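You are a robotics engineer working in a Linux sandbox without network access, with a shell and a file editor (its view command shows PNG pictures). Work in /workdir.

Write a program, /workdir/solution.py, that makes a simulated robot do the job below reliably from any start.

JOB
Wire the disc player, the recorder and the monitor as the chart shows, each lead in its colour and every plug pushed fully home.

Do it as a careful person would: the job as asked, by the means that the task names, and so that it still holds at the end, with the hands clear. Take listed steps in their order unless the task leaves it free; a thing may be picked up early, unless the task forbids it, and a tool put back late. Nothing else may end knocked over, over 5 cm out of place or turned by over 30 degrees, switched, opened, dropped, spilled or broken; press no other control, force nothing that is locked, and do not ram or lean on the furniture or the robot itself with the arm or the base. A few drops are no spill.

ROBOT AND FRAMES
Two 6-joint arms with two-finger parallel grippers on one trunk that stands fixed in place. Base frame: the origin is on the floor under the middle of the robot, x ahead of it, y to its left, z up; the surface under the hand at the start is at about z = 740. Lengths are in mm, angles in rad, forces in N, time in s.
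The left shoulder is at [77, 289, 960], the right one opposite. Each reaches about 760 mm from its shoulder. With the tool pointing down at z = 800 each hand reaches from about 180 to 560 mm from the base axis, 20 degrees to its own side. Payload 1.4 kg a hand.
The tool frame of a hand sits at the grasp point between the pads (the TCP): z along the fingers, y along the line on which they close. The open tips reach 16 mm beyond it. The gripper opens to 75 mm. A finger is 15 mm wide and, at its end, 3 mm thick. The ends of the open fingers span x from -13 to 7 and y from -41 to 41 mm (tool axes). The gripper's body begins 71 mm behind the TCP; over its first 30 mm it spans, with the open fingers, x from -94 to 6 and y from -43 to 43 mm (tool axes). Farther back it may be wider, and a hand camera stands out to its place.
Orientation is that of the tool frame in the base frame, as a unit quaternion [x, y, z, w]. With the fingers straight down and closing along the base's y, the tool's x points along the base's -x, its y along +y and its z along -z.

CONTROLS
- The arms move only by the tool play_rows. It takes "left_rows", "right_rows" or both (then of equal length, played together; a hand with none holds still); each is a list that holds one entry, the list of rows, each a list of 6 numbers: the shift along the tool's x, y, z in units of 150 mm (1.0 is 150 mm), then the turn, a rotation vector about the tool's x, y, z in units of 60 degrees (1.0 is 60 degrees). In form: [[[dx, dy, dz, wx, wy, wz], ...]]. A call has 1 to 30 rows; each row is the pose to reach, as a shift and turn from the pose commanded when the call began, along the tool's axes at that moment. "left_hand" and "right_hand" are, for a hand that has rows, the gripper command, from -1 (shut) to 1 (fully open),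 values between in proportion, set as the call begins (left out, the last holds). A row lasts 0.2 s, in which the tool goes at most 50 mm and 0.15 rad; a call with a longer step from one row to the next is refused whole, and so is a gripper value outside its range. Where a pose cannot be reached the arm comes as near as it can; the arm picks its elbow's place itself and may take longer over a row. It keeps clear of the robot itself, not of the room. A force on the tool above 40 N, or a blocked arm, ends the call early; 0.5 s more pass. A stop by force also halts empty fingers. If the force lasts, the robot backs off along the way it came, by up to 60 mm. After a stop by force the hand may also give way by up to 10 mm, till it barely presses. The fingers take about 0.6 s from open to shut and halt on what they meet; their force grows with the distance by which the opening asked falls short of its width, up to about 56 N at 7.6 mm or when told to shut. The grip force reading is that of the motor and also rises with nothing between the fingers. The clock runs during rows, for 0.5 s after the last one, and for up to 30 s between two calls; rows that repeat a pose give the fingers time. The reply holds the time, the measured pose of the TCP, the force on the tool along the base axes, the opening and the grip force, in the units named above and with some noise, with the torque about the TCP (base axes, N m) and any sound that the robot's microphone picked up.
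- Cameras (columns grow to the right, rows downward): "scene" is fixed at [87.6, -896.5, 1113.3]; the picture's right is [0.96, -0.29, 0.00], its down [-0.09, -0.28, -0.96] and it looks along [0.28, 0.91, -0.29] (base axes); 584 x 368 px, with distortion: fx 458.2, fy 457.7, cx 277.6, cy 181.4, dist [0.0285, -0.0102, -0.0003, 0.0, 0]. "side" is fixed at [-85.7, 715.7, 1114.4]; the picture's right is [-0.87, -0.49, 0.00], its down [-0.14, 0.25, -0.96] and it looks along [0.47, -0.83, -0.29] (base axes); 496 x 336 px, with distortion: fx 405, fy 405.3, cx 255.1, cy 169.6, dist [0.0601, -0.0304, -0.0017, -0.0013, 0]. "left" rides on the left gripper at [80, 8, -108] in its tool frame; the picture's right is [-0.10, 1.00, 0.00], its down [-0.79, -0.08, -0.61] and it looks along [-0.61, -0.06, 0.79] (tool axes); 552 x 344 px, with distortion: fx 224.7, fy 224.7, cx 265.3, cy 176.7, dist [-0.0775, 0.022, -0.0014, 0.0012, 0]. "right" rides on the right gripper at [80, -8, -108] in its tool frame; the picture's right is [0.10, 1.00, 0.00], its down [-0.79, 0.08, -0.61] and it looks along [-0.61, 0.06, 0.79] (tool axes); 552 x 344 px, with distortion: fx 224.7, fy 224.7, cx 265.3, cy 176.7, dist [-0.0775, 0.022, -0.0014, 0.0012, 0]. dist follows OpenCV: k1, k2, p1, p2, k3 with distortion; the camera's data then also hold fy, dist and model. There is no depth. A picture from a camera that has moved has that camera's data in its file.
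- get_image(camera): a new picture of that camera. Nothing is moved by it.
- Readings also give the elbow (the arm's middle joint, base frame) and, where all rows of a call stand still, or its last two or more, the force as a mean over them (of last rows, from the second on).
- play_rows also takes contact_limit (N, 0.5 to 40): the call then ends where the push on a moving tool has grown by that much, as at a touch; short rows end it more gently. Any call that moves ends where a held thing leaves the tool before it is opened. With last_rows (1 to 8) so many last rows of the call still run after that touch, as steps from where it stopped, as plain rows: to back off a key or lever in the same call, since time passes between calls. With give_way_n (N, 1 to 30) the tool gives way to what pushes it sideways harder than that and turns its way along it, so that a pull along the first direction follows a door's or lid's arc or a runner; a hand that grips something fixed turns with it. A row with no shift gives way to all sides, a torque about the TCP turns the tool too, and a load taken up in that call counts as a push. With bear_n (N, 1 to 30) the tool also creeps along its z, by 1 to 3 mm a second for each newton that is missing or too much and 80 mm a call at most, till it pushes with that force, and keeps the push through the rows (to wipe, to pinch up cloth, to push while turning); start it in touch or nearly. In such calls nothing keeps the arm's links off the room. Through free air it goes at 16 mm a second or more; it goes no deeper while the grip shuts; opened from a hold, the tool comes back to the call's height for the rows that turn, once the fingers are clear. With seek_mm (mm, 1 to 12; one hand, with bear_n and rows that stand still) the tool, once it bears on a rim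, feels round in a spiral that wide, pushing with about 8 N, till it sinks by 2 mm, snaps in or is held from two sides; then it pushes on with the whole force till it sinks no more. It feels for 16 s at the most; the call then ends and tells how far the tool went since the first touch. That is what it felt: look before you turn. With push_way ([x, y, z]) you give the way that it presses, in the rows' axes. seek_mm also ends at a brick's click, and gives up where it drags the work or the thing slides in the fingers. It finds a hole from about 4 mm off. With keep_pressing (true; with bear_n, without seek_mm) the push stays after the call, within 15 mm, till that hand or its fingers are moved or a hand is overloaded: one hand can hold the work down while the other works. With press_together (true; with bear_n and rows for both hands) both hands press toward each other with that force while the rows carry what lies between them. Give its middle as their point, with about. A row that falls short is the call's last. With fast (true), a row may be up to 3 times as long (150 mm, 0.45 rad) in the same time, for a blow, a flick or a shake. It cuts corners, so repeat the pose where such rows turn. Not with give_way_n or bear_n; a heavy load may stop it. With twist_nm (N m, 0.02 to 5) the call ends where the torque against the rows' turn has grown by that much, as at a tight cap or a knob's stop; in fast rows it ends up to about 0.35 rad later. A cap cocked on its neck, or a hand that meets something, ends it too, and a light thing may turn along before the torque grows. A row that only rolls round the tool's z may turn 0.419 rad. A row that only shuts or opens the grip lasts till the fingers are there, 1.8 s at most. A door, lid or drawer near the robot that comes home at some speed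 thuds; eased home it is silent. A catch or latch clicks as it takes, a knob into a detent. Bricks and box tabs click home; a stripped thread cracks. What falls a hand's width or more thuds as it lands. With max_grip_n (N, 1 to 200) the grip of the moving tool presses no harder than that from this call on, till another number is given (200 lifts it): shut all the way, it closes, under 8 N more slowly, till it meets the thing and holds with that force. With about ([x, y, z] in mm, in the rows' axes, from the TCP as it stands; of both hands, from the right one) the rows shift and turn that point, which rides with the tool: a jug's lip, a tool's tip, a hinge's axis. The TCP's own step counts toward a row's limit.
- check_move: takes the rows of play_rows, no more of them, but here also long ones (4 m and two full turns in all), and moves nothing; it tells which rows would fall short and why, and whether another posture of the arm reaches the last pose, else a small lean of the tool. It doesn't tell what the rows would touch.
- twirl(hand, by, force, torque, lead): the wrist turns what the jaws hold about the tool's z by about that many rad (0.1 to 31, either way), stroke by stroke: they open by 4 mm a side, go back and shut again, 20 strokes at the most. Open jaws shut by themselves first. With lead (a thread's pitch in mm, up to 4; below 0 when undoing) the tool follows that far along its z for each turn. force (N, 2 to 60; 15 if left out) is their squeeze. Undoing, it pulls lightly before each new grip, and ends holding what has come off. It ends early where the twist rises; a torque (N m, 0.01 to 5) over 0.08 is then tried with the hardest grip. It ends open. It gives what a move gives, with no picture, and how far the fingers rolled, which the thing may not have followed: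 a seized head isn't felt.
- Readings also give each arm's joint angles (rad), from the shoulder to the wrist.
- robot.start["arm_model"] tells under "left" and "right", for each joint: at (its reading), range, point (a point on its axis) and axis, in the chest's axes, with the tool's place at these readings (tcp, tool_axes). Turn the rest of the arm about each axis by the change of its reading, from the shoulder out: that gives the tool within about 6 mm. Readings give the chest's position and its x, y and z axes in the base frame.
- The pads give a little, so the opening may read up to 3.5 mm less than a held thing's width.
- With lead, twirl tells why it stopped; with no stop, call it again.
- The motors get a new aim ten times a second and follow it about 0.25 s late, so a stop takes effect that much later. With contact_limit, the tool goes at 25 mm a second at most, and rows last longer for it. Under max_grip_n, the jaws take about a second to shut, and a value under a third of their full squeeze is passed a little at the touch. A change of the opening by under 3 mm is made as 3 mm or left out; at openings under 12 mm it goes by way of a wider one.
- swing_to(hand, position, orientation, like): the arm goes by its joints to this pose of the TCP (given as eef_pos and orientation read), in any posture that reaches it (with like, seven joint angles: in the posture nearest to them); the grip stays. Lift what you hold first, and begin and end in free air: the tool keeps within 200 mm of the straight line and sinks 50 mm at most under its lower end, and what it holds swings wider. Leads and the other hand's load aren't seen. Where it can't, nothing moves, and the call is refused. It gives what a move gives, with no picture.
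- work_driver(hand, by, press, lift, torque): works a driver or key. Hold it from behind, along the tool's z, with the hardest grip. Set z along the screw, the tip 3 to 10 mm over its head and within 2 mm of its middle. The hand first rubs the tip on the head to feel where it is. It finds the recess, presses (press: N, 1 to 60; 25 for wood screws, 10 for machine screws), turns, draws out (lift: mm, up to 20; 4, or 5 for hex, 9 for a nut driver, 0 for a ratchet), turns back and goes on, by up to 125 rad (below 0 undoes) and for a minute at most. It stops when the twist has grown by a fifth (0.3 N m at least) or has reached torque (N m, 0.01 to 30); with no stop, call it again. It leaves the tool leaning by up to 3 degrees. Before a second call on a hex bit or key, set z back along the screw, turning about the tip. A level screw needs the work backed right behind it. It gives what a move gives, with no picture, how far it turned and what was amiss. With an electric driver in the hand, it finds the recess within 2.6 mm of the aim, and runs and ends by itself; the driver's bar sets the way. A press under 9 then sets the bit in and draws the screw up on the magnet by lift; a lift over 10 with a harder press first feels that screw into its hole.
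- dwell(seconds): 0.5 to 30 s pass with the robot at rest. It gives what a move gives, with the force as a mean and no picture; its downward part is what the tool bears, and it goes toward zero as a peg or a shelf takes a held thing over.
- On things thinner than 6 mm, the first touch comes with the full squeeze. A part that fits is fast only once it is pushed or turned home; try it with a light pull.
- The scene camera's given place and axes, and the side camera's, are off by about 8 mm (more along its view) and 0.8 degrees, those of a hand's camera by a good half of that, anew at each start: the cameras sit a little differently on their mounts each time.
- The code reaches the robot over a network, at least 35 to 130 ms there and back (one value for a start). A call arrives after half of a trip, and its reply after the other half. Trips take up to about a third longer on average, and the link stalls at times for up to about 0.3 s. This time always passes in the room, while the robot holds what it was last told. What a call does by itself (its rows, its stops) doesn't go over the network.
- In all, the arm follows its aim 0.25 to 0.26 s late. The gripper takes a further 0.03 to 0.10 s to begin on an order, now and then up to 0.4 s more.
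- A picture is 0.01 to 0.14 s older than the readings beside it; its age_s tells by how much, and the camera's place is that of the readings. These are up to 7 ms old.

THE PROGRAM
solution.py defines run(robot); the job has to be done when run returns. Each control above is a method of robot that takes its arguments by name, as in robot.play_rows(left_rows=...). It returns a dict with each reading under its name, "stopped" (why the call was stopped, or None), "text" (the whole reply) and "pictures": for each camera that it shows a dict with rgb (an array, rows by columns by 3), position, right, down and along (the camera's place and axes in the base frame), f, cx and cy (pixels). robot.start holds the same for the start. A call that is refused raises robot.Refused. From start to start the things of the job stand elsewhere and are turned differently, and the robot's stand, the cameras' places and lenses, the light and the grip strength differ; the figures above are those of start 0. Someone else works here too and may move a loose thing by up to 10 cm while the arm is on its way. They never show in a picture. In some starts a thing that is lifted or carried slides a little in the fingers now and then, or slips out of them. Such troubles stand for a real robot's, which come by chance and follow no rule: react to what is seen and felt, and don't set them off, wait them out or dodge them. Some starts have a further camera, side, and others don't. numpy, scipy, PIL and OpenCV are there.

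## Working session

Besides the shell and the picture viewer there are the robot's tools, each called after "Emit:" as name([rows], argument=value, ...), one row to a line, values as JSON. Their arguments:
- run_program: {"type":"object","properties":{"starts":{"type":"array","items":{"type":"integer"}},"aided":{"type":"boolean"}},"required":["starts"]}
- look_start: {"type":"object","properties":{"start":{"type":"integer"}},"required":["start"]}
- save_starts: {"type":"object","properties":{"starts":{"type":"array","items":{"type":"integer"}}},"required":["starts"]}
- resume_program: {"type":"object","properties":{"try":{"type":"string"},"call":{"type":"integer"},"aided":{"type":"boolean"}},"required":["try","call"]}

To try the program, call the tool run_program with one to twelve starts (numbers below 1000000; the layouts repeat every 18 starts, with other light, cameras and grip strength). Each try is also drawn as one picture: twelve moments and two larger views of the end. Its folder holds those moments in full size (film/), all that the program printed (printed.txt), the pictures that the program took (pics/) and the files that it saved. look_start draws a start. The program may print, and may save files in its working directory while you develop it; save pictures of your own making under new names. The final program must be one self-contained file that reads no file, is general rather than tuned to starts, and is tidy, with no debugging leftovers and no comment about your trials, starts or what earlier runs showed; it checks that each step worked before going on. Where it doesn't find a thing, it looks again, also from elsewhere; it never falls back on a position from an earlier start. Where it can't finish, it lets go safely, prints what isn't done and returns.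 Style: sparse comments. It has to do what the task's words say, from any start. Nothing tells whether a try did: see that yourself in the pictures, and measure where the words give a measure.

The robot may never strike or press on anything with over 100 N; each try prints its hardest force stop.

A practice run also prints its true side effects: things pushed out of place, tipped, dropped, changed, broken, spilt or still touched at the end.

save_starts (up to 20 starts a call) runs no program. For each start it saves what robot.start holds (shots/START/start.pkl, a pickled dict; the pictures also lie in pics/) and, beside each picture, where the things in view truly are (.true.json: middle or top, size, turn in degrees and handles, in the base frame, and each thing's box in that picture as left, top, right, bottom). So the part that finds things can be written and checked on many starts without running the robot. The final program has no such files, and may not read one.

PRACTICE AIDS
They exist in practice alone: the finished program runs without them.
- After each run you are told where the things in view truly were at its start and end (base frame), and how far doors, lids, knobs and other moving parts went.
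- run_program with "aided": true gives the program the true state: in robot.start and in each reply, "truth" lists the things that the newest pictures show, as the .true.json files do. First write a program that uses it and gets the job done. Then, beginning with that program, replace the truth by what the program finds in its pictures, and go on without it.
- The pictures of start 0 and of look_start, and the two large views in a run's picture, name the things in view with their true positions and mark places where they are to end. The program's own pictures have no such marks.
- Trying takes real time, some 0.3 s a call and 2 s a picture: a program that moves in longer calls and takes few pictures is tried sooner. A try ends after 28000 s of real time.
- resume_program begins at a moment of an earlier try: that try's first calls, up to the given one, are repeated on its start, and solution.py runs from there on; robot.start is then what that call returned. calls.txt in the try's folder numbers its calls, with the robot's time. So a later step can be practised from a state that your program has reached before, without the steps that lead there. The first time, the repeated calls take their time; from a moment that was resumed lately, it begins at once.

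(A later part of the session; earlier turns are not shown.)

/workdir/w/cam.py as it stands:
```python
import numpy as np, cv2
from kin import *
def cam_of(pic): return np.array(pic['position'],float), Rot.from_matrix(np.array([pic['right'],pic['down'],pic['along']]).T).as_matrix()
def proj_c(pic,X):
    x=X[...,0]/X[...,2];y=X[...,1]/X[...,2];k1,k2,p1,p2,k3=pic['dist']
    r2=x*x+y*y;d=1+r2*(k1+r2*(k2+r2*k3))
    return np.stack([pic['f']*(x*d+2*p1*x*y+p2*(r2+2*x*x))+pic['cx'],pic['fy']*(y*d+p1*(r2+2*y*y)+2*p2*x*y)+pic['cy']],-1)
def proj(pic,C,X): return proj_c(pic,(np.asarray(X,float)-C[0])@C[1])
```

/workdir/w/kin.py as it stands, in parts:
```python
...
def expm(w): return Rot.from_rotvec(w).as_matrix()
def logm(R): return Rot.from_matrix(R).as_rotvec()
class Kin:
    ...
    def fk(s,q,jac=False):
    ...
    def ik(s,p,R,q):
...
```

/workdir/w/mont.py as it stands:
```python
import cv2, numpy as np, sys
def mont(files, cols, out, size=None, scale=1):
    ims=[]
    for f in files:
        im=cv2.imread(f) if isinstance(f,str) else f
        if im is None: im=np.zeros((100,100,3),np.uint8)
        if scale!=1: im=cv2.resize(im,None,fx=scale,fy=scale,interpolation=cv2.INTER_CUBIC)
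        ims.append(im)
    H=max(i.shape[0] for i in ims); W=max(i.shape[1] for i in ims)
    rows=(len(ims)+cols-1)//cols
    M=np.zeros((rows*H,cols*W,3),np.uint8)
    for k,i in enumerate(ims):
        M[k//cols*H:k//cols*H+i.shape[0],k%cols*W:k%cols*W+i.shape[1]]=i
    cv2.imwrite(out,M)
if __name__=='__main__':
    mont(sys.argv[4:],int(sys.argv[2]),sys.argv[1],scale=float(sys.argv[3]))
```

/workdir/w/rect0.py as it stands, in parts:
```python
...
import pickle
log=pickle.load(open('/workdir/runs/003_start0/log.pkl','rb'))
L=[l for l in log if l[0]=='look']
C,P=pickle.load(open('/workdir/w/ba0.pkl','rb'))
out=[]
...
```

View /workdir/w/a.png

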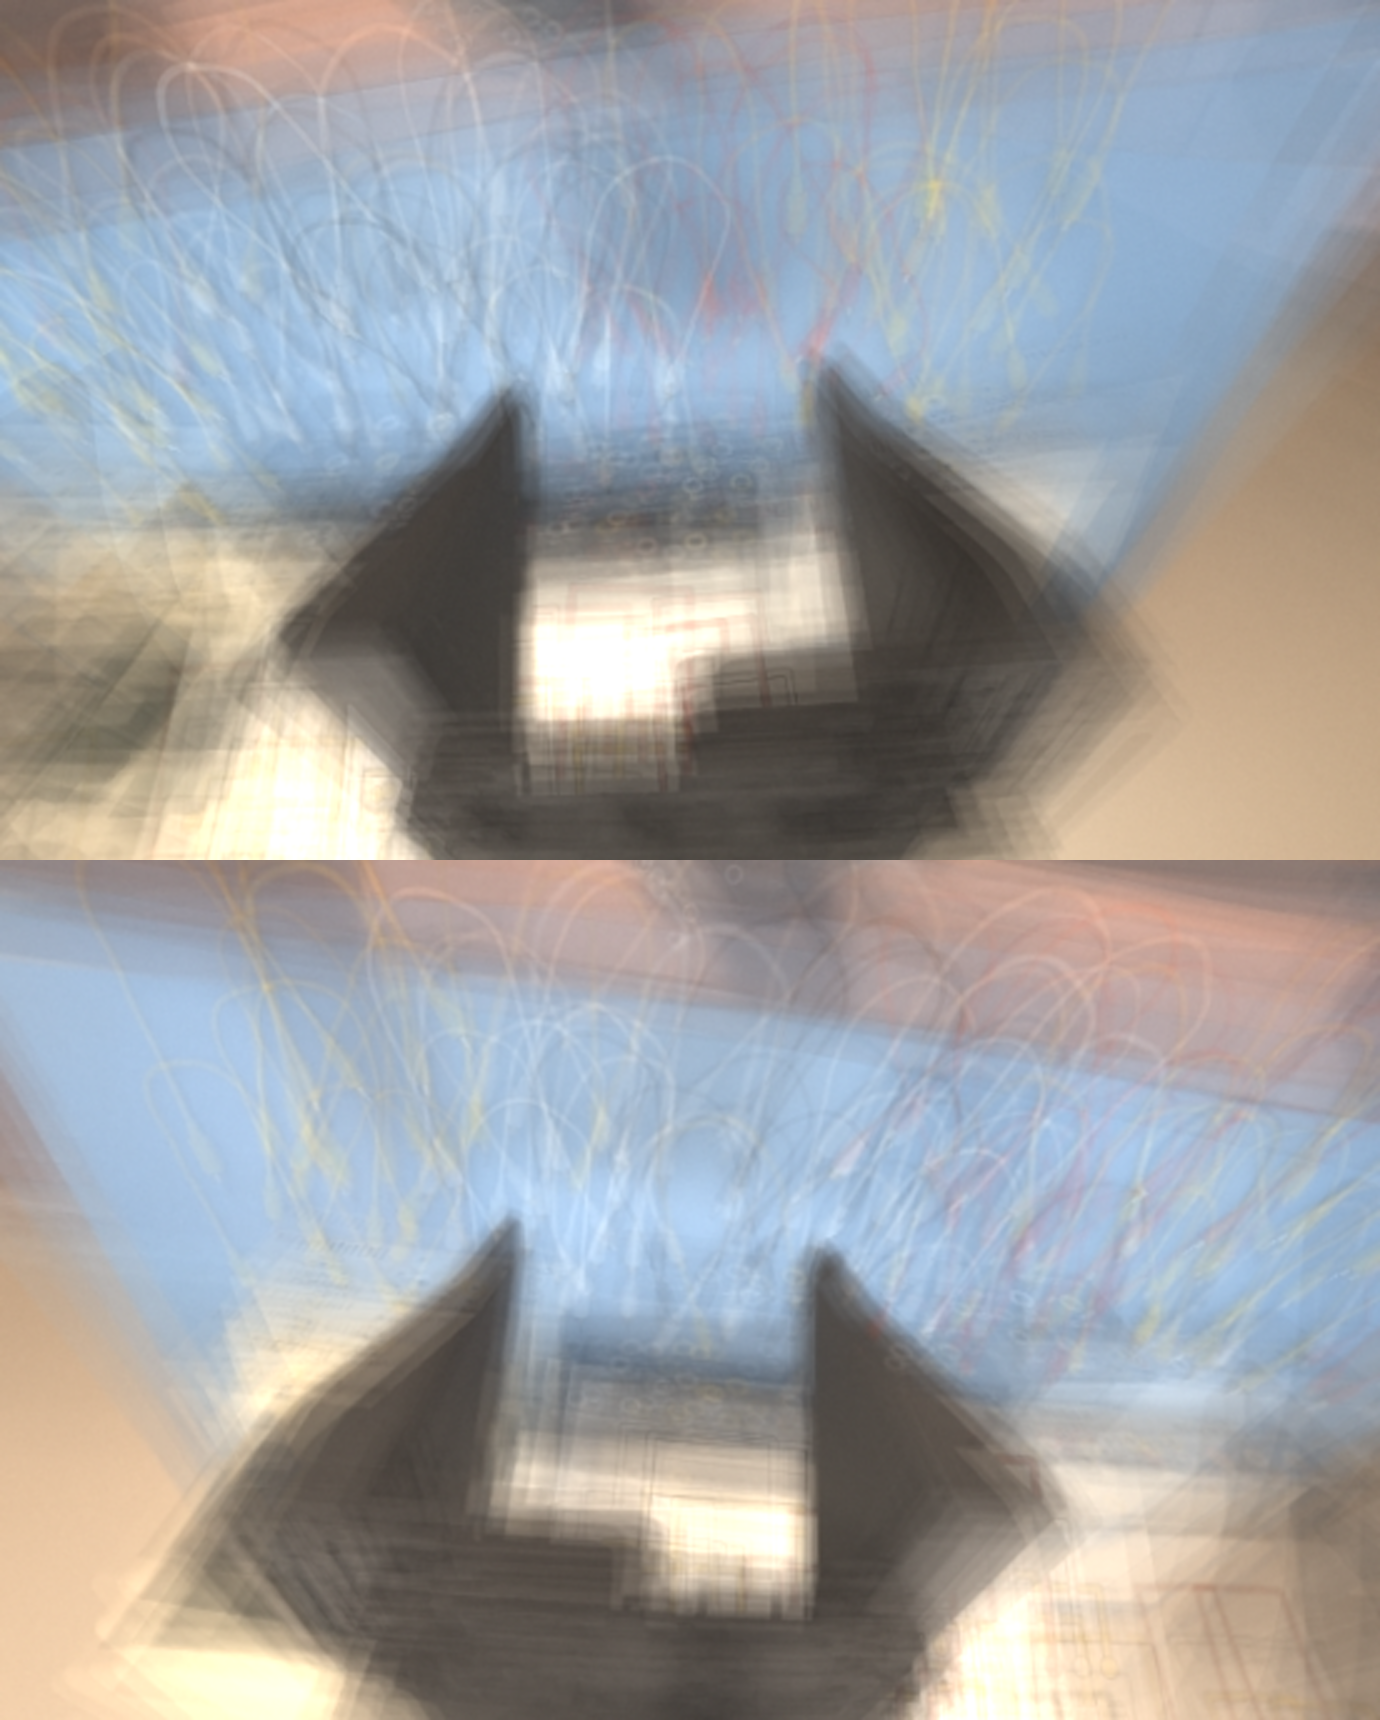

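```bash
cd /workdir; cat > w/panel.py <<'E'
import numpy as np, cv2
from cam import *
INK = {'yellow': (205, 165, 35), 'white': (205, 205, 205), 'red': (185, 40, 35), 'black': (115, 130, 142)}
WORD = {'VIDEO': 24.5, 'AUDIO': 25.5, 'LEFT': 19.5, 'RIGHT': 24.5, 'ANT': 16.3, 'IN': 7.6, 'OUT': 16.5}
DEV = [dict(face=(130,134,140), ink=(35,35,38), edges=(-120,114,27), name=('DISC PLAYER', -78, 74), vent=73,
            sockets=[(0,'yellow','VIDEO OUT'),(40,'white','LEFT OUT'),(80,'red','RIGHT OUT')]),
       dict(face=(32,38,48), ink=(190,190,190), edges=(-33,333,38), name=('RECORDER', 4.5, 55), vent=None,
            sockets=[(0,'yellow','VIDEO IN'),(40,'white','LEFT IN'),(80,'red','RIGHT IN'),(145,'black','ANT IN'),(210,'yellow','VIDEO OUT'),(250,'white','AUDIO OUT'),(295,'black','ANT OUT')]),
       dict(face=(175,165,140), ink=(40,38,35), edges=(-23,187,27), name=('MONITOR', 5.5, 47), vent=149,
            sockets=[(0,'black','ANT IN'),(40,'yellow','VIDEO IN'),(80,'white','AUDIO IN'),(135,'yellow','VIDEO OUT')])]
PX=2.   # px per mm of the panel drawings
def draw_panel(d):
    S=8;u0,v0=d['edges'][0]-10,50
    img=np.empty((100*S,int(d['edges'][1]+10-u0)*S,3),np.float32);img[:]=d['face']
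    def at(u,v): return int(round((u-u0)*S-.5)),int(round((v0-v)*S-.5))
    def word(t,u,v,w,h):
        m=np.zeros((160,110*len(t)),np.uint8);cv2.putText(m,t,(10,120),cv2.FONT_HERSHEY_SIMPLEX,4,255,17)
        x,y,a,b=cv2.boundingRect(m);m=cv2.resize(m[y:y+b,x:x+a],(int(w*S),int(h*S)),interpolation=cv2.INTER_AREA)[...,None]/255.
        x,y=at(u-w/2,v+h/2);r=img[y:y+m.shape[0],x:x+m.shape[1]];r+=m*(np.array(d['ink'])-r)
    marks=[]
    for u,c,label in d['sockets']:
        for r,col in((9,INK[c]),(5,d['face']),(3.9 if c=='black' else 2.9,(100,102,105)),(3.1 if c=='black' else 2.1,(25,25,28))):
            cv2.circle(img,at(u,0),int(r*S),col,-1,cv2.LINE_AA)
        a,b=label.split();word(a,u,22.5,WORD[a],5.6);word(b,u,13.8,WORD[b],5.6)
        marks+=[(u,0,11,10.5,'ring'),(u,18,14,8,'text')]
    t,u,w=d['name'];word(t,u,-27,w,7.4);marks+=[(u-w/4,-27,w/4+2,6,'text'),(u+w/4,-27,w/4+2,6,'text')]
    if d['vent']:
        for k in range(12):
            u=d['vent']+6*k-33;cv2.rectangle(img,at(u-1.25,-21),at(u+1.25,-35),(30,30,30),-1)
        marks+=[(d['vent']-27,-27,13,9,'text'),(d['vent']+27,-27,13,9,'text')]
    img=cv2.resize(img,None,fx=PX/S,fy=PX/S,interpolation=cv2.INTER_AREA)
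    return img,(u0,v0),marks
DRAWN=[draw_panel(d) for d in DEV]
def panel_pt(P,u,v):
    """P=(x,y,z,yaw); u runs to the right, v up"""
    u,v=np.broadcast_arrays(np.asarray(u,float),v)
    return np.stack([P[0]+u*np.sin(P[3]),P[1]-u*np.cos(P[3]),P[2]+v],-1)
def ncc(I,W,T):
    c=lambda a,b:cv2.matchTemplate(a,b,cv2.TM_CCORR)
    one=np.ones(T.shape[:2],np.float32);n=np.maximum(c(W,one),1e-3)
    I=I-I.mean((0,1));T=T-T.mean((0,1));WI=I*W[...,None]
    a=c(WI,T);b=c((WI*I).sum(2),one);d=c(W,(T*T).sum(2))
    for k in range(3):
        si=c(np.ascontiguousarray(WI[...,k]),one);st=c(W,np.ascontiguousarray(T[...,k]))
        a-=si*st/n;b-=si*si/n;d-=st*st/n
    return a/np.sqrt(np.maximum(b,n)*np.maximum(d,n)),n/one.size
def peak(S):
    j,i=np.unravel_index(S.argmax(),S.shape)
    if not(0<j<S.shape[0]-1 and 0<i<S.shape[1]-1):return None
    f=lambda a,b,c:.5*(a-c)/min(a-2*b+c,-1e-9)
    return i+f(*S[j,i-1:i+2]),j+f(*S[j-1:j+2,i]),S[j,i]
def match(pic,C,d,P,free,margin=5,marks=None):
    img,(u0,v0),ms=DRAWN[d];out=[];rgb=pic['rgb'].astype(np.float32);H,W=free.shape
    for k,(u,v,a,b,kind) in enumerate(marks or ms):
        X=panel_pt(P,[u,u+1,u],[v,v,v+1]);Xc=(X-C[0])@C[1]
        if Xc[0,2]<40 or np.hypot(*Xc[0,:2])>1.7*Xc[0,2]:continue
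        p=proj_c(pic,Xc);su,sv=np.linalg.norm(p[1:]-p[0],axis=1)
        if not(0<p[0,0]<W and 0<p[0,1]<H) or min(su,sv)<.3:continue
        x0,y0=int((u-a-u0)*PX),int((v0-v-b)*PX);w,h=int(2*a*PX),int(2*b*PX);m=int(margin*PX)
        T=cv2.GaussianBlur(img[y0-6:y0+h+6,x0-6:x0+w+6],(0,0),.7*PX/su,sigmaY=.7*PX/sv)[6:-6,6:-6]
        U,V=np.meshgrid(u0+(np.arange(x0-m,x0+w+m)+.5)/PX,v0-(np.arange(y0-m,y0+h+m)+.5)/PX)
        g=proj(pic,C,panel_pt(P,U,V)).astype(np.float32)
        I=cv2.remap(rgb,g,None,cv2.INTER_LINEAR);F=cv2.remap(free,g,None,cv2.INTER_LINEAR)
        S,seen=ncc(I,F,T);S[seen<.55]=-1
        r=peak(S)
        if r is None or r[2]<.6 or seen[int(r[1]),int(r[0])]<.6:continue
        out.append((d,k,proj(pic,C,panel_pt(P,u+(r[0]-m)/PX,v-(r[1]-m)/PX)),r[2],seen[int(r[1]),int(r[0])]))
    return out
E
cat > w/ba1.py <<'E'
import sys;sys.path.insert(0,'/workdir/w')
from panel import *
from mont import mont
import pickle,time
from scipy.optimize import least_squares
np.set_printoptions(precision=2,suppress=True,linewidth=200)
log=pickle.load(open('/workdir/runs/003_start0/log.pkl','rb'))
L=[l for l in log if l[0]=='look']
C,P=pickle.load(open('/workdir/w/ba0.pkl','rb'))
PP=[np.r_[P['D0'],np.radians(6.3)],np.r_[P['R0'],np.radians(.3)],np.r_[P['M0'],np.radians(-2.3)]]
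free={}
for c in('left','right'):
    mx=np.max([cv2.GaussianBlur(l[2]['pic']['rgb'],(0,0),1).max(2) for l in L if l[1]==c and not l[2]['tag']],0)
    m=(mx<85).astype('u1');m=cv2.morphologyEx(m,cv2.MORPH_CLOSE,np.ones((5,5)));free[c]=1-cv2.dilate(m,np.ones((5,5))).astype('f')
ims=[];t=time.time()
for i in C:
    pic=L[i][2]['pic'];im=np.ascontiguousarray(pic['rgb'][...,::-1]);im[free[L[i][1]]==0]//=2
    im=cv2.resize(im[::-1,::-1],None,fx=1.5,fy=1.5)
    for d in range(3):
        for _,k,p,s,f in match(pic,C[i],d,PP[d],free[L[i][1]]):
            q=tuple(int(x) for x in (np.array([551.5,343.5])-p)*1.5);cv2.circle(im,q,2,(0,255,0),-1);cv2.putText(im,'%d'%(s*100),q,0,.4,(0,255,255))
    ims.append(im[100:400])
print(time.time()-t)
mont(ims[:6]+ims[12:18],2,'/workdir/w/a.png')
cv2.imwrite('/workdir/w/b.png',np.hstack([d[0][...,::-1] for d in DRAWN]))
E
python3 w/ba1.py
```

```text
3.033140182495117[ WARN:0@3.818] global loadsave.cpp:1063 imwrite_ Unsupported depth image for selected encoder is fallbacked to CV_8U.
```

View /workdir/w/a.png

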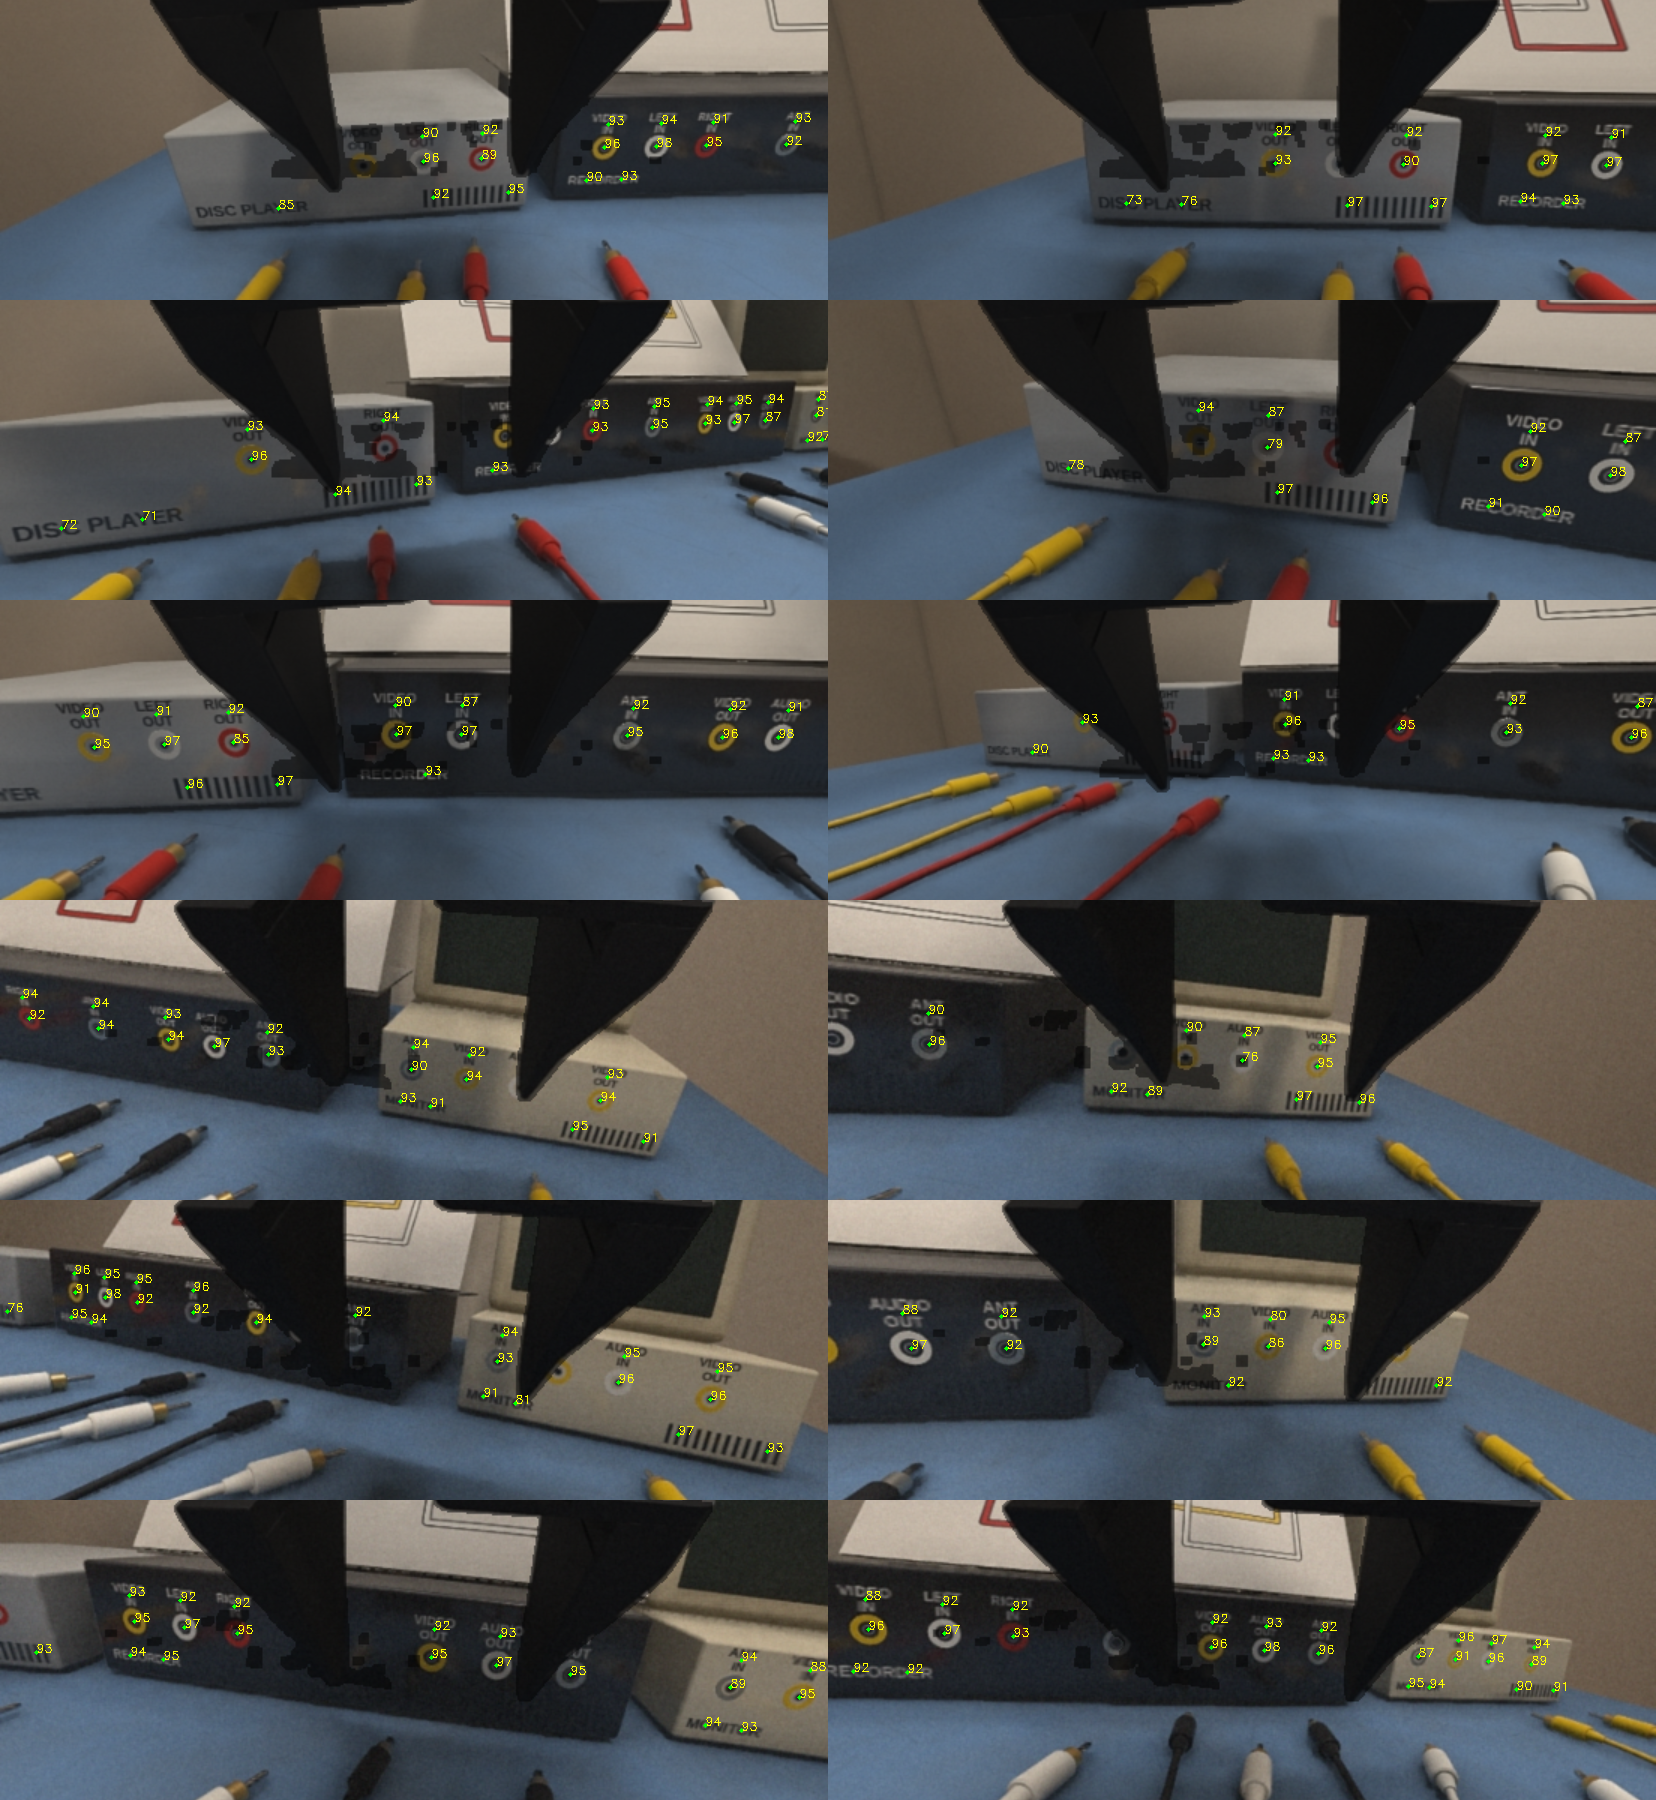

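View /workdir/w/b.png

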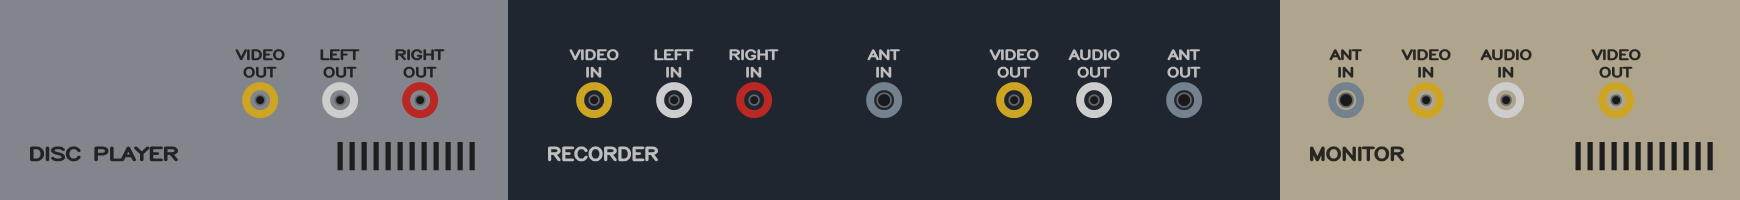

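```bash
cd /workdir; cat > w/ba2.py <<'E'
import sys;sys.path.insert(0,'/workdir/w')
from panel import *
import pickle,time
from scipy.optimize import least_squares
np.set_printoptions(precision=2,suppress=True,linewidth=200)
log=pickle.load(open('/workdir/runs/003_start0/log.pkl','rb'))
L=[l for l in log if l[0]=='look']
C,P=pickle.load(open('/workdir/w/ba0.pkl','rb'))
PP=np.array([np.r_[P['D0'],np.radians(6.3)],np.r_[P['R0'],np.radians(.3)],np.r_[P['M0'],np.radians(-2.3)]])
free={}
for c in('left','right'):
    mx=np.max([cv2.GaussianBlur(l[2]['pic']['rgb'],(0,0),1).max(2) for l in L if l[1]==c and not l[2]['tag']],0)
    m=(mx<85).astype('u1');m=cv2.morphologyEx(m,cv2.MORPH_OPEN,np.ones((9,9)));free[c]=1-cv2.dilate(m,np.ones((5,5))).astype('f')
def pnp(pic,C0,obs):
    X=np.array([panel_pt(PP[d],*DRAWN[d][2][k][:2]) for d,k,*_ in obs]);U=np.array([o[2] for o in obs])
    f=lambda x:(C0[0]+x[:3],expm(x[3:]/100)@C0[1])
    r=least_squares(lambda x:np.r_[(proj(pic,f(x),X)-U).ravel(),x/30],np.zeros(6),loss='cauchy',f_scale=1);return f(r.x)
ref=28;Cr=cam_of(L[ref][2]['pic']);dR=C[ref][1]@Cr[1].T;dp=C[ref][0]-Cr[0]
O={}
for i,l in enumerate(L):
    pic=l[2]['pic']
    if i not in C:c=cam_of(pic);C[i]=(c[0]+dp,dR@c[1])
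    for m in(9,4):
        O[i]=sum([match(pic,C[i],d,PP[d],free[l[1]],m) for d in range(3)],[]);C[i]=pnp(pic,C[i],O[i])
off=np.cumsum([0]+[len(d[2]) for d in DRAWN]);N=len(L)
MK=np.array([m[:2] for d in DRAWN for m in d[2]],float);MD=np.repeat(range(3),np.diff(off));ring=np.array([m[4]=='ring' for d in DRAWN for m in d[2]])
def un(x):
    P=PP+x[:12].reshape(3,4)*[1,1,1,.01];P[:,2]=P[1,2];o=x[16:16+3*off[-1]].reshape(-1,3)
    X=np.array([panel_pt(P[d],*(MK[k]+o[k,:2]))-o[k,2]*np.array([np.cos(P[d,3]),np.sin(P[d,3]),0]) for k,d in enumerate(MD)])
    return P,o,X,x[16+3*off[-1]:].reshape(-1,6)
def camres(i,c,X,x):
    pic=dict(L[i][2]['pic']);k=12+2*(L[i][1]=='right');pic['f']*=1+x[k]/100;pic['fy']*=1+x[k]/100;pic['dist']=pic['dist']+np.r_[x[k+1]/100,0,0,0,0]
    return (proj(pic,(C[i][0]+c[:3],expm(c[3:]/100)@C[i][1]),X[[off[d]+k for d,k,*_ in O[i]]])-[o[2] for o in O[i]]).ravel()/.2
def res(x):
    P,o,X,c=un(x)
    return np.r_[np.concatenate([camres(i,c[i],X,x) for i in range(N)]),x[:16]/10,(o/np.where(ring[:,None],[.3,.05,.05],[1,1,1])).ravel(),c.ravel()/30]
n=16+3*off[-1]+6*N;x=np.zeros(n);g=16+3*off[-1]
rows=np.cumsum([0]+[2*len(O[i]) for i in range(N)])
for it in range(5):
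    r=res(x);Jm=np.zeros((len(r),n))
    for k in range(g):e=x.copy();e[k]+=1e-3;Jm[:,k]=(res(e)-r)/1e-3
    for k in range(6):
        e=x.copy();e[g+k::6]+=1e-3;dr=(res(e)-r)/1e-3
        for i in range(N):Jm[rows[i]:rows[i+1],g+6*i+k]=dr[rows[i]:rows[i+1]];Jm[len(r)-6*N+6*i+k,g+6*i+k]=1/30
    w=np.ones(len(r));w[:rows[-1]]=1/np.sqrt(1+(r[:rows[-1]]/2)**2)
    x-=np.linalg.lstsq(Jm*w[:,None],r*w,rcond=None)[0];print(np.median(abs(r[:rows[-1]]))*.2*1.48)
P,o,X,c=un(x);print(P*[1,1,1,57.3],x[12:16])
for k in range(off[-1]):print(MD[k],MK[k],ring[k],o[k])
CC={i:(C[i][0]+c[i,:3],expm(c[i,3:]/100)@C[i][1]) for i in range(N)}
pickle.dump((CC,P,O,X),open('/workdir/w/ba2.pkl','wb'))
for i in range(N):
    c0=cam_of(L[i][2]['pic']);print(i,L[i][2]['tag'],len(O[i]),CC[i][0]-c0[0],np.degrees(logm(CC[i][1]@c0[1].T)))
E
time python3 w/ba2.py
```

```text
0.31979221822976794
0.04885852488093008
0.04704050369675031
0.046635496553342363
0.04656891510269816
[[ 476.57  292.7   787.48    5.57]
 [ 500.16  120.    787.48    0.12]
 [ 512.97 -280.54  787.48   -2.25]] [ 0.18  0.09 -0.18  0.11]
0 [0. 0.] True [-0.   -0.03  0.01]
0 [ 0. 18.] False [-0.19  0.25 -0.07]
0 [40.  0.] True [ 0.05  0.07 -0.02]
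0 [40. 18.] False [ 0.09  0.22 -0.14]
0 [80.  0.] True [ 0.1  -0.05  0.01]
0 [80. 18.] False [ 0.12  0.17 -0.19]
0 [-96.5 -27. ] False [-1.53 -1.25  0.19]
0 [-59.5 -27. ] False [-1.69 -1.61 -0.39]
0 [ 46. -27.] False [ 0.68 -0.75 -0.26]
0 [100. -27.] False [ 0.81 -0.63 -0.26]
1 [0. 0.] True [ 0.17  0.02 -0.  ]
1 [ 0. 18.] False [-0.08  0.17 -0.18]
1 [40.  0.] True [0.23 0.01 0.  ]
1 [40. 18.] False [ 0.23  0.15 -0.15]
1 [80.  0.] True [0.28 0.   0.02]
1 [80. 18.] False [ 0.32  0.14 -0.15]
1 [145.   0.] True [ 0.14  0.02 -0.02]
1 [145.  18.] False [ 0.21  0.09 -0.14]
1 [210.   0.] True [-0.02 -0.   -0.  ]
1 [210.  18.] False [-0.1   0.03 -0.17]
1 [250.   0.] True [-0.23 -0.01  0.01]
1 [250.  18.] False [-0.38  0.   -0.22]
1 [295.   0.] True [-0.56  0.01  0.  ]
1 [295.  18.] False [-0.29  0.01 -0.15]
1 [ -9.25 -27.  ] False [-0.22  0.43 -0.2 ]
1 [ 18.25 -27.  ] False [ 0.13  0.38 -0.19]
2 [0. 0.] True [-0.78 -0.04  0.01]
2 [ 0. 18.] False [-0.78 -0.07 -0.45]
2 [40.  0.] True [ 0.31 -0.02  0.  ]
2 [40. 18.] False [ 0.03 -0.16 -0.37]
2 [80.  0.] True [-0.36  0.02 -0.01]
2 [80. 18.] False [-0.61 -0.08 -0.25]
2 [135.   0.] True [0.87 0.03 0.01]
2 [135.  18.] False [ 0.57 -0.06 -0.14]
2 [ -6.25 -27.  ] False [-0.65 -1.29 -0.34]
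2 [ 17.25 -27.  ] False [-0.56 -1.36 -0.3 ]
2 [122. -27.] False [ 1.45 -0.19 -0.37]
2 [176. -27.] False [ 0.12 -0.1  -0.58]
0 stair 0 1.5 24 [-0.16 -9.18 -3.53] [-2.11 -1.3   4.8 ]
1 stair 0 0 24 [ -1.71 -10.3   -3.08] [-2.17 -1.23  4.42]
2 stair 0 -1.5 25 [ -1.13 -10.32  -3.08] [-2.18 -1.29  4.42]
3 stair 0 0 22 [ 0.31 -9.05 -3.43] [-2.13 -1.25  4.82]
4 stair 1 1.5 21 [ 0.03 -8.87 -3.66] [-2.1  -1.41  4.85]
5 stair 1 0 21 [-0.19 -8.9  -3.99] [-2.06 -1.36  4.83]
6 stair 1 -1.5 21 [-0.18 -9.04 -4.23] [-2.03 -1.31  4.75]
7 stair 1 0 22 [ 0.06 -9.14 -3.82] [-2.11 -1.33  4.8 ]
8 stair 2 1.5 22 [-0.32 -8.94 -4.3 ] [-2.07 -1.55  4.82]
9 stair 2 0 22 [-0.26 -8.71 -4.4 ] [-2.04 -1.48  4.79]
10 stair 2 -1.5 22 [ 0.07 -9.   -3.74] [-2.11 -1.29  4.76]
11 stair 2 0 22 [ 0.37 -9.17 -3.52] [-2.12 -1.29  4.79]
12 stair 3 1.5 23 [-0.47 -8.96 -4.97] [-1.92 -1.7   4.9 ]
13 stair 3 0 21 [-0.08 -8.93 -3.77] [-2.06 -1.4   4.81]
14 stair 3 -1.5 22 [-0.02 -9.34 -3.01] [-2.32 -1.13  4.63]
15 stair 3 0 22 [-0.05 -9.41 -4.2 ] [-2.22 -1.45  4.76]
16 stair 4 1.5 25 [ 0.5  -8.8  -4.31] [-2.41 -1.78  4.59]
17 stair 4 0 22 [ 0.21 -9.01 -3.69] [-2.13 -1.44  4.77]
18 stair 4 -1.5 23 [-0.08 -9.34 -3.37] [-1.88 -1.12  4.93]
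19 stair 4 0 21 [-0.35 -9.07 -3.9 ] [-2.16 -1.36  4.74]
20 stair 5 1.5 22 [ 0.69 -9.28 -3.76] [-2.13 -1.41  4.71]
21 stair 5 0 22 [-0.12 -9.4  -3.06] [-2.17 -1.24  4.82]
22 stair 5 -1.5 24 [-1.   -9.27 -4.24] [-2.19 -1.41  4.8 ]
23 stair 5 0 21 [-0.25 -9.2  -3.59] [-2.13 -1.29  4.73]
24  20 [-1.38 -9.66 -1.6 ] [-2.   -1.37  4.59]
25  14 [ 0.76 -8.96  0.42] [-2.96 -1.61  3.78]
26  25 [-3.57 -8.16 -0.87] [-2.64 -0.84  4.55]
27  14 [ 1.96 -8.76 -1.33] [-2.21 -2.2   4.21]
28  20 [-0.13 -8.57 -2.89] [-2.24 -1.52  4.78]
29  13 [ 4.37 -6.63 -3.21] [-2.64 -2.26  4.15]
30  23 [ 2.19 -8.18 -3.77] [-3.22 -1.46  4.17]
31  26 [-1.68 -8.36 -4.05] [-2.64 -0.38  4.59]
32  24 [ -1.81 -10.47  -6.26] [-2.01 -0.92  4.55]
33  13 [-3.88 -9.32 -7.22] [-1.62 -0.2   5.15]
34  29 [ -2.61 -12.83  -7.67] [-1.18 -1.54  4.82]
35  19 [ -3.46 -10.36  -5.15] [-1.19 -1.91  4.89]
36  20 [7.99 0.65 0.56] [-3.38 -1.84  1.57]
37  13 [ 7.49 -0.62  4.91] [-3.46 -0.75  1.43]
38  24 [7.96 2.11 2.73] [-3.39 -2.67  0.51]
39  13 [5.71 0.14 0.94] [-3.38 -1.59  2.02]
40  20 [ 4.01  2.93 -0.83] [-2.53 -3.55  1.62]
41  26 [ 4.03 -1.22 -0.39] [-2.52 -3.53  1.85]
42  24 [3.98 2.43 0.96] [-1.98 -4.04  0.93]
43  21 [3.23 5.67 0.35] [-1.74 -4.38  0.49]
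44  15 [-0.39  6.85 -4.43] [-1.75 -4.74  1.72]
45  16 [-0.37  9.35 -2.89] [-1.54 -4.72  0.88]
46  27 [-0.46  3.78 -8.3 ] [-1.51 -4.66  2.68]
47  26 [ 6.34 -0.29 -4.82] [-2.71 -3.42  2.37]
real	0m18.772s
user	0m18.983s
sys	0m0.189s
```

```bash
cd /workdir; cat > w/kfit.py <<'E'
import sys;sys.path.insert(0,'/workdir/w')
from cam import *
import pickle
from scipy.optimize import least_squares
np.set_printoptions(precision=2,suppress=True,linewidth=200)
log=pickle.load(open('/workdir/runs/003_start0/log.pkl','rb'))
L=[l for l in log if l[0]=='look'];st=pickle.load(open('/workdir/shots/0/start.pkl','rb'))
CC,P,O,X=pickle.load(open('/workdir/w/ba2.pkl','rb'))
MOUNT={'left':np.array([80.0954, 7.8327, -107.5669, -0.4965, -0.5477, 1.6016]),'right':np.array([79.7949, -7.9445, -107.6518, -0.5334, -0.4839, 1.4155])}
K={h:Kin(st,h) for h in MOUNT}
def gravity(k,q):
    p,R,_,Pt,A=k.fk(q,True)
    com=[(2,(Pt[1]+Pt[2])/2,1.4),(3,(Pt[2]+Pt[3])/2,1.),(4,Pt[4],.45),(5,Pt[5],.4),(6,p+R@[-35,0,-90],.75)]
    return np.array([sum(A[j]@np.cross(c-Pt[j],[0,0,-9.81e-3*m]) for n,c,m in com if n>j) for j in range(6)])
D=[]
for i in range(len(L)):
    h=L[i][1];m=MOUNT[h];c=cam_of(L[i][2]['pic']);R=c[1]@expm(m[3:]).T;p=c[0]-R@m[:3]
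    q=K[h].ik(p,R,L[i][2]['q']);D.append((h,q,gravity(K[h],q),np.tanh((L[i][2]['qc']-q)/.004)))
for mode in range(3):
    def res(x,show=False):
        out=[]
        for i,(h,q,g,s) in enumerate(D):
            if i<24 and i%3 and not show:continue
            y=x[6:30] if h=='left' else x[30:54]
            dq=y[:6]/100+(mode>0)*y[12:18]*g/100+(mode>1)*y[18:24]*s/100
            p,R=K[h].fk(q+dq);m=MOUNT[h];Rc=R@expm(m[3:]);pc=p+R@(m[:3]+y[6:9]);Rc=Rc@expm(y[9:12]/100)
            W=expm(x[3:6]/100);o=np.array([450,0,750]);pc=W@(pc-o)+o+x[:3];Rc=W@Rc
            e=np.r_[pc+Rc[:,2]*140-CC[i][0]-CC[i][1][:,2]*140,np.degrees(logm(Rc@CC[i][1].T))];out.append(e/[.5,.5,.5,.15,.15,.15])
            if show:print(i,e,g)
        pr=np.r_[[3]*6,[4]*3,[.6]*3,[1]*6,[.5]*6]
        return np.r_[np.concatenate(out),x[:6]/[3,3,3,1,1,1],x[6:30]/pr,x[30:]/pr]
    r=least_squares(res,np.zeros(54),method='lm');print('mode',mode,np.std(r.fun[:-54].reshape(-1,6),0)*[.5,.5,.5,.15,.15,.15]);print(r.x[:6]);print(r.x[6:].reshape(-1,6))
res(r.x,True)
E
time python3 w/kfit.py
```

```text
mode 0 [0.58 0.69 0.4  0.13 0.21 0.29]
[ 5.02  1.77 15.15  0.59 -2.43  0.08]
[[-0.04  1.13  2.43 -3.97  0.25  8.7 ]
 [ 4.26 -0.17  4.65  0.45  0.58  0.03]
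 [ 0.    0.    0.    0.    0.    0.  ]
 [ 0.    0.    0.    0.    0.    0.  ]
 [ 3.49  1.5   1.69 -4.83  6.44 -2.58]
 [-2.23 -0.49  3.52  0.65  0.17  0.02]
 [ 0.    0.    0.    0.    0.    0.  ]
 [ 0.    0.    0.    0.    0.    0.  ]]
mode 1 [0.58 0.67 0.41 0.12 0.2  0.28]
[ 4.91  1.71 15.    0.51 -2.39  0.08]
[[ 0.02  0.4   2.85 -4.17  0.2   8.68]
 [ 4.33 -0.16  5.39  0.51  0.73  0.14]
 [ 0.    0.05 -0.07  0.35 -0.22 -0.01]
 [ 0.    0.    0.    0.    0.    0.  ]
 [ 3.54  1.5   1.53 -5.45  6.07 -2.59]
 [-1.81 -0.97  3.69  0.8  -0.02 -0.11]
 [ 0.   -0.01  0.02  0.51 -1.51 -0.  ]
 [ 0.    0.    0.    0.    0.    0.  ]]
mode 2 [0.4  0.47 0.33 0.12 0.19 0.14]
[ 0.96  1.23 10.35  0.33 -2.26  0.18]
[[-0.32  0.6   0.89 -2.96  0.29  8.36]
 [ 1.09 -0.27  4.02 -0.09  0.5  -0.02]
 [ 0.    0.07  0.04  0.67  0.49 -0.02]
 [-0.34 -0.11 -0.02 -0.05 -0.22 -0.16]
 [ 3.1   1.58  0.38 -4.78  5.97 -2.61]
 [-5.54  0.17  3.13  0.24  0.22  0.04]
 [ 0.   -0.03  0.11  0.95 -1.25 -0.01]
 [-0.3   0.03  0.06  0.13 -0.33 -0.27]]
0 [ 0.2   0.42 -0.21 -0.04  0.03 -0.  ] [ 0.    8.98  5.35  0.88 -0.16 -0.  ]
1 [ 0.32  0.15 -0.42  0.01 -0.05 -0.01] [ 0.    9.    5.35  0.88 -0.16 -0.  ]
2 [ 0.15  0.31 -0.17  0.02 -0.07  0.  ] [ 0.    8.99  5.35  0.88 -0.16 -0.  ]
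3 [ 0.12  0.34  0.15 -0.03 -0.08 -0.02] [ 0.    8.98  5.35  0.88 -0.16 -0.  ]
4 [ 0.21  0.19 -0.06  0.    0.01 -0.04] [ 0.    9.06  5.25  0.84 -0.16  0.  ]
5 [ 0.26  0.37 -0.48  0.03  0.05 -0.03] [ 0.    9.06  5.25  0.85 -0.16  0.  ]
6 [ 0.26  0.49 -0.12 -0.05  0.03  0.09] [ 0.    9.02  5.29  0.86 -0.16 -0.  ]
7 [ 0.07  0.27  0.05 -0.02 -0.02  0.  ] [ 0.    9.03  5.28  0.86 -0.16 -0.  ]
8 [ 0.23  0.14 -0.05 -0.    0.13  0.  ] [ 0.    8.93  5.18  0.82 -0.16  0.  ]
9 [ 0.07 -0.2   0.2  -0.04  0.08  0.01] [ 0.    8.94  5.19  0.83 -0.16  0.  ]
10 [-0.16 -0.1  -0.01 -0.05 -0.01 -0.01] [ 0.    9.07  5.32  0.88 -0.16 -0.  ]
11 [-0.48 -0.19 -0.15 -0.05 -0.02 -0.06] [ 0.    9.07  5.32  0.88 -0.16 -0.  ]
12 [ 0.13 -0.39  0.13 -0.03  0.1  -0.08] [ 0.    8.93  5.18  0.75 -0.17  0.  ]
13 [-0.24 -0.46 -0.32 -0.04  0.03 -0.07] [ 0.    9.03  5.27  0.85 -0.17  0.  ]
14 [ 0.08  0.18 -0.17 -0.04  0.02 -0.01] [ 0.    9.16  5.41  0.98 -0.16 -0.  ]
15 [-0.07 -0.09  0.28 -0.03  0.13 -0.09] [ 0.    9.07  5.33  0.9  -0.16 -0.  ]
16 [-0.15 -0.45 -0.16 -0.02  0.11 -0.05] [ 0.    9.05  5.3   0.88 -0.21  0.  ]
17 [ 0.14 -0.13 -0.14  0.03 -0.12 -0.02] [ 0.    9.06  5.3   0.88 -0.18  0.  ]
18 [-0.44 -0.48 -0.02  0.02 -0.1  -0.11] [ 0.    9.05  5.31  0.89 -0.12 -0.  ]
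19 [-0.05 -0.66 -0.06 -0.03  0.05 -0.07] [ 0.    9.06  5.3   0.88 -0.16 -0.  ]
20 [-0.19 -0.38  0.22 -0.04  0.08 -0.1 ] [ 0.    9.05  5.3   0.88 -0.16 -0.  ]
21 [ 0.   -0.52 -0.61 -0.07 -0.09 -0.07] [ 0.    9.06  5.3   0.88 -0.16 -0.  ]
22 [-0.24 -0.58 -0.15 -0.07  0.05 -0.07] [ 0.    9.05  5.29  0.87 -0.17  0.  ]
23 [-0.2  -0.54 -0.24 -0.03 -0.05 -0.15] [ 0.    9.05  5.29  0.88 -0.16 -0.  ]
24 [-0.44  0.13 -0.36  0.11 -0.09  0.16] [ 0.    6.61  4.98  0.98 -0.05  0.  ]
25 [-0.3   0.    0.03  0.19 -0.21  0.19] [ 0.    6.02  4.39  1.26 -0.06 -0.  ]
26 [ 0.17 -0.19  0.03  0.01  0.11  0.06] [ 0.    6.33  4.3   1.26 -0.02  0.  ]
27 [-0.17  0.35  0.18  0.15  0.05  0.2 ] [ 0.    7.74  4.7   0.94 -0.13 -0.  ]
28 [-0.48 -0.88 -0.03 -0.04  0.16 -0.08] [ 0.    9.08  4.97  0.94 -0.13 -0.  ]
29 [ 0.44  0.08 -0.07  0.01 -0.11  0.19] [ 0.    8.12  4.41  0.76 -0.32  0.  ]
30 [ 0.07 -0.11 -0.1   0.01  0.03 -0.04] [ 0.    9.12  4.77  1.   -0.3   0.  ]
31 [ 0.39  0.48 -0.12 -0.01 -0.09 -0.03] [ 0.    9.97  5.18  1.15 -0.18  0.  ]
32 [ 0.15  0.69 -0.3   0.04 -0.15 -0.09] [ 0.   12.64  5.79  0.87 -0.18  0.  ]
33 [-0.82 -0.56  0.15 -0.13 -0.06 -0.33] [ 0.   13.13  6.11  0.99 -0.11 -0.  ]
34 [ 0.03  0.88  0.36 -0.18  0.17 -0.07] [ 0.    9.44  5.51  0.55 -0.12 -0.  ]
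35 [ 0.69 -0.2   0.48  0.03  0.25  0.12] [ 0.    5.45  5.4   0.67 -0.07  0.  ]
36 [-0.14 -0.36  0.39 -0.   -0.16 -0.01] [ 0.    6.47  5.13  1.03  0.01 -0.  ]
37 [-0.85 -0.31 -0.97  0.14 -0.66 -0.16] [ 0.    6.17  4.38  1.26 -0.07 -0.  ]
38 [-0.34 -0.59  0.04  0.13  0.2  -0.  ] [ 0.    6.04  4.28  1.26  0.01 -0.  ]
39 [ 0.6  -0.06 -0.13  0.03 -0.32 -0.14] [ 0.    7.55  4.73  0.99 -0.09 -0.  ]
40 [ 0.03  1.33 -0.41 -0.14  0.09  0.26] [ 0.    9.06  5.03  0.94 -0.13 -0.  ]
41 [ 0.12  0.1   0.06  0.03 -0.14 -0.04] [ 0.    8.15  4.46  0.78 -0.32 -0.  ]
42 [ 0.21  0.09 -0.25  0.19 -0.06 -0.  ] [ 0.    9.12  4.77  1.01 -0.3  -0.  ]
43 [-0.16 -0.28 -0.44 -0.12  0.06  0.1 ] [ 0.    9.99  5.2   1.16 -0.18 -0.  ]
44 [-0.05  0.06  0.8  -0.31  0.22  0.15] [ 0.   12.61  5.8   0.88 -0.18 -0.  ]
45 [-0.6   0.52  0.11 -0.1   0.13  0.3 ] [ 0.   13.12  6.11  0.99 -0.11 -0.  ]
46 [ 1.03 -0.66  0.3  -0.13  0.37  0.01] [ 0.    9.43  5.51  0.56 -0.12 -0.  ]
47 [ 0.13 -0.13  0.15 -0.32  0.01 -0.3 ] [ 0.    5.48  5.41  0.67 -0.07  0.  ]
real	0m7.013s
user	0m6.081s
sys	0m0.108s
```

```bash
cd /workdir; cat > w/stiff.py <<'E'
import sys;sys.path.insert(0,'/workdir/w')
from cam import *
import pickle
np.set_printoptions(precision=3,suppress=True,linewidth=200)
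log=pickle.load(open('/workdir/runs/003_start0/log.pkl','rb'));st=pickle.load(open('/workdir/shots/0/start.pkl','rb'))
for h in('left','right'):
    k=Kin(st,h);E=[];T=[]
    for t,hh,d in log:
        if t!='move' or hh!=h:continue
        p,R,Jm,_,_=k.fk(d['q'],True);Jm[:3]/=1000
        T.append(Jm.T@np.r_[d['last'][h+'_wrist_force'],d['last'][h+'_moment']]);E.append(d['qc']-d['q'])
    E=np.array(E);T=np.array(T)
    for j in range(6):
        c=np.polyfit(E[:,j],T[:,j],1);print(h,j,c,np.std(T[:,j]-np.polyval(c,E[:,j])),np.percentile(E[:,j],[5,50,95]))
E
python3 w/stiff.py
```

```text
left 0 [-19.355  -0.073] 0.261527405964808 [-0.008  0.002  0.009]
left 1 [-4.143 -0.19 ] 0.5110310515311451 [-0.019 -0.001  0.017]
left 2 [-83.567   0.073] 0.5344228736048994 [-0.02   0.006  0.011]
left 3 [ 6.082 -0.027] 0.6149564985564737 [-0.018 -0.003  0.021]
left 4 [-2.939  0.049] 0.11917329758109453 [-0.016  0.011  0.016]
left 5 [-1.91  -0.016] 0.08198860122431524 [-0.016  0.001  0.01 ]
right 0 [-49.218  -0.081] 0.2936894029561902 [-0.006  0.     0.007]
right 1 [25.831 -0.139] 0.6311046813437768 [-0.024  0.009  0.026]
right 2 [-96.231   0.034] 0.6901294819746677 [-0.026 -0.007  0.019]
right 3 [30.575  0.354] 1.059065089723825 [-0.027 -0.001  0.027]
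right 4 [-8.232  0.075] 0.19157519603721387 [-0.014  0.004  0.016]
right 5 [ 0.422 -0.054] 0.14457926354058426 [-0.021  0.008  0.021]
```

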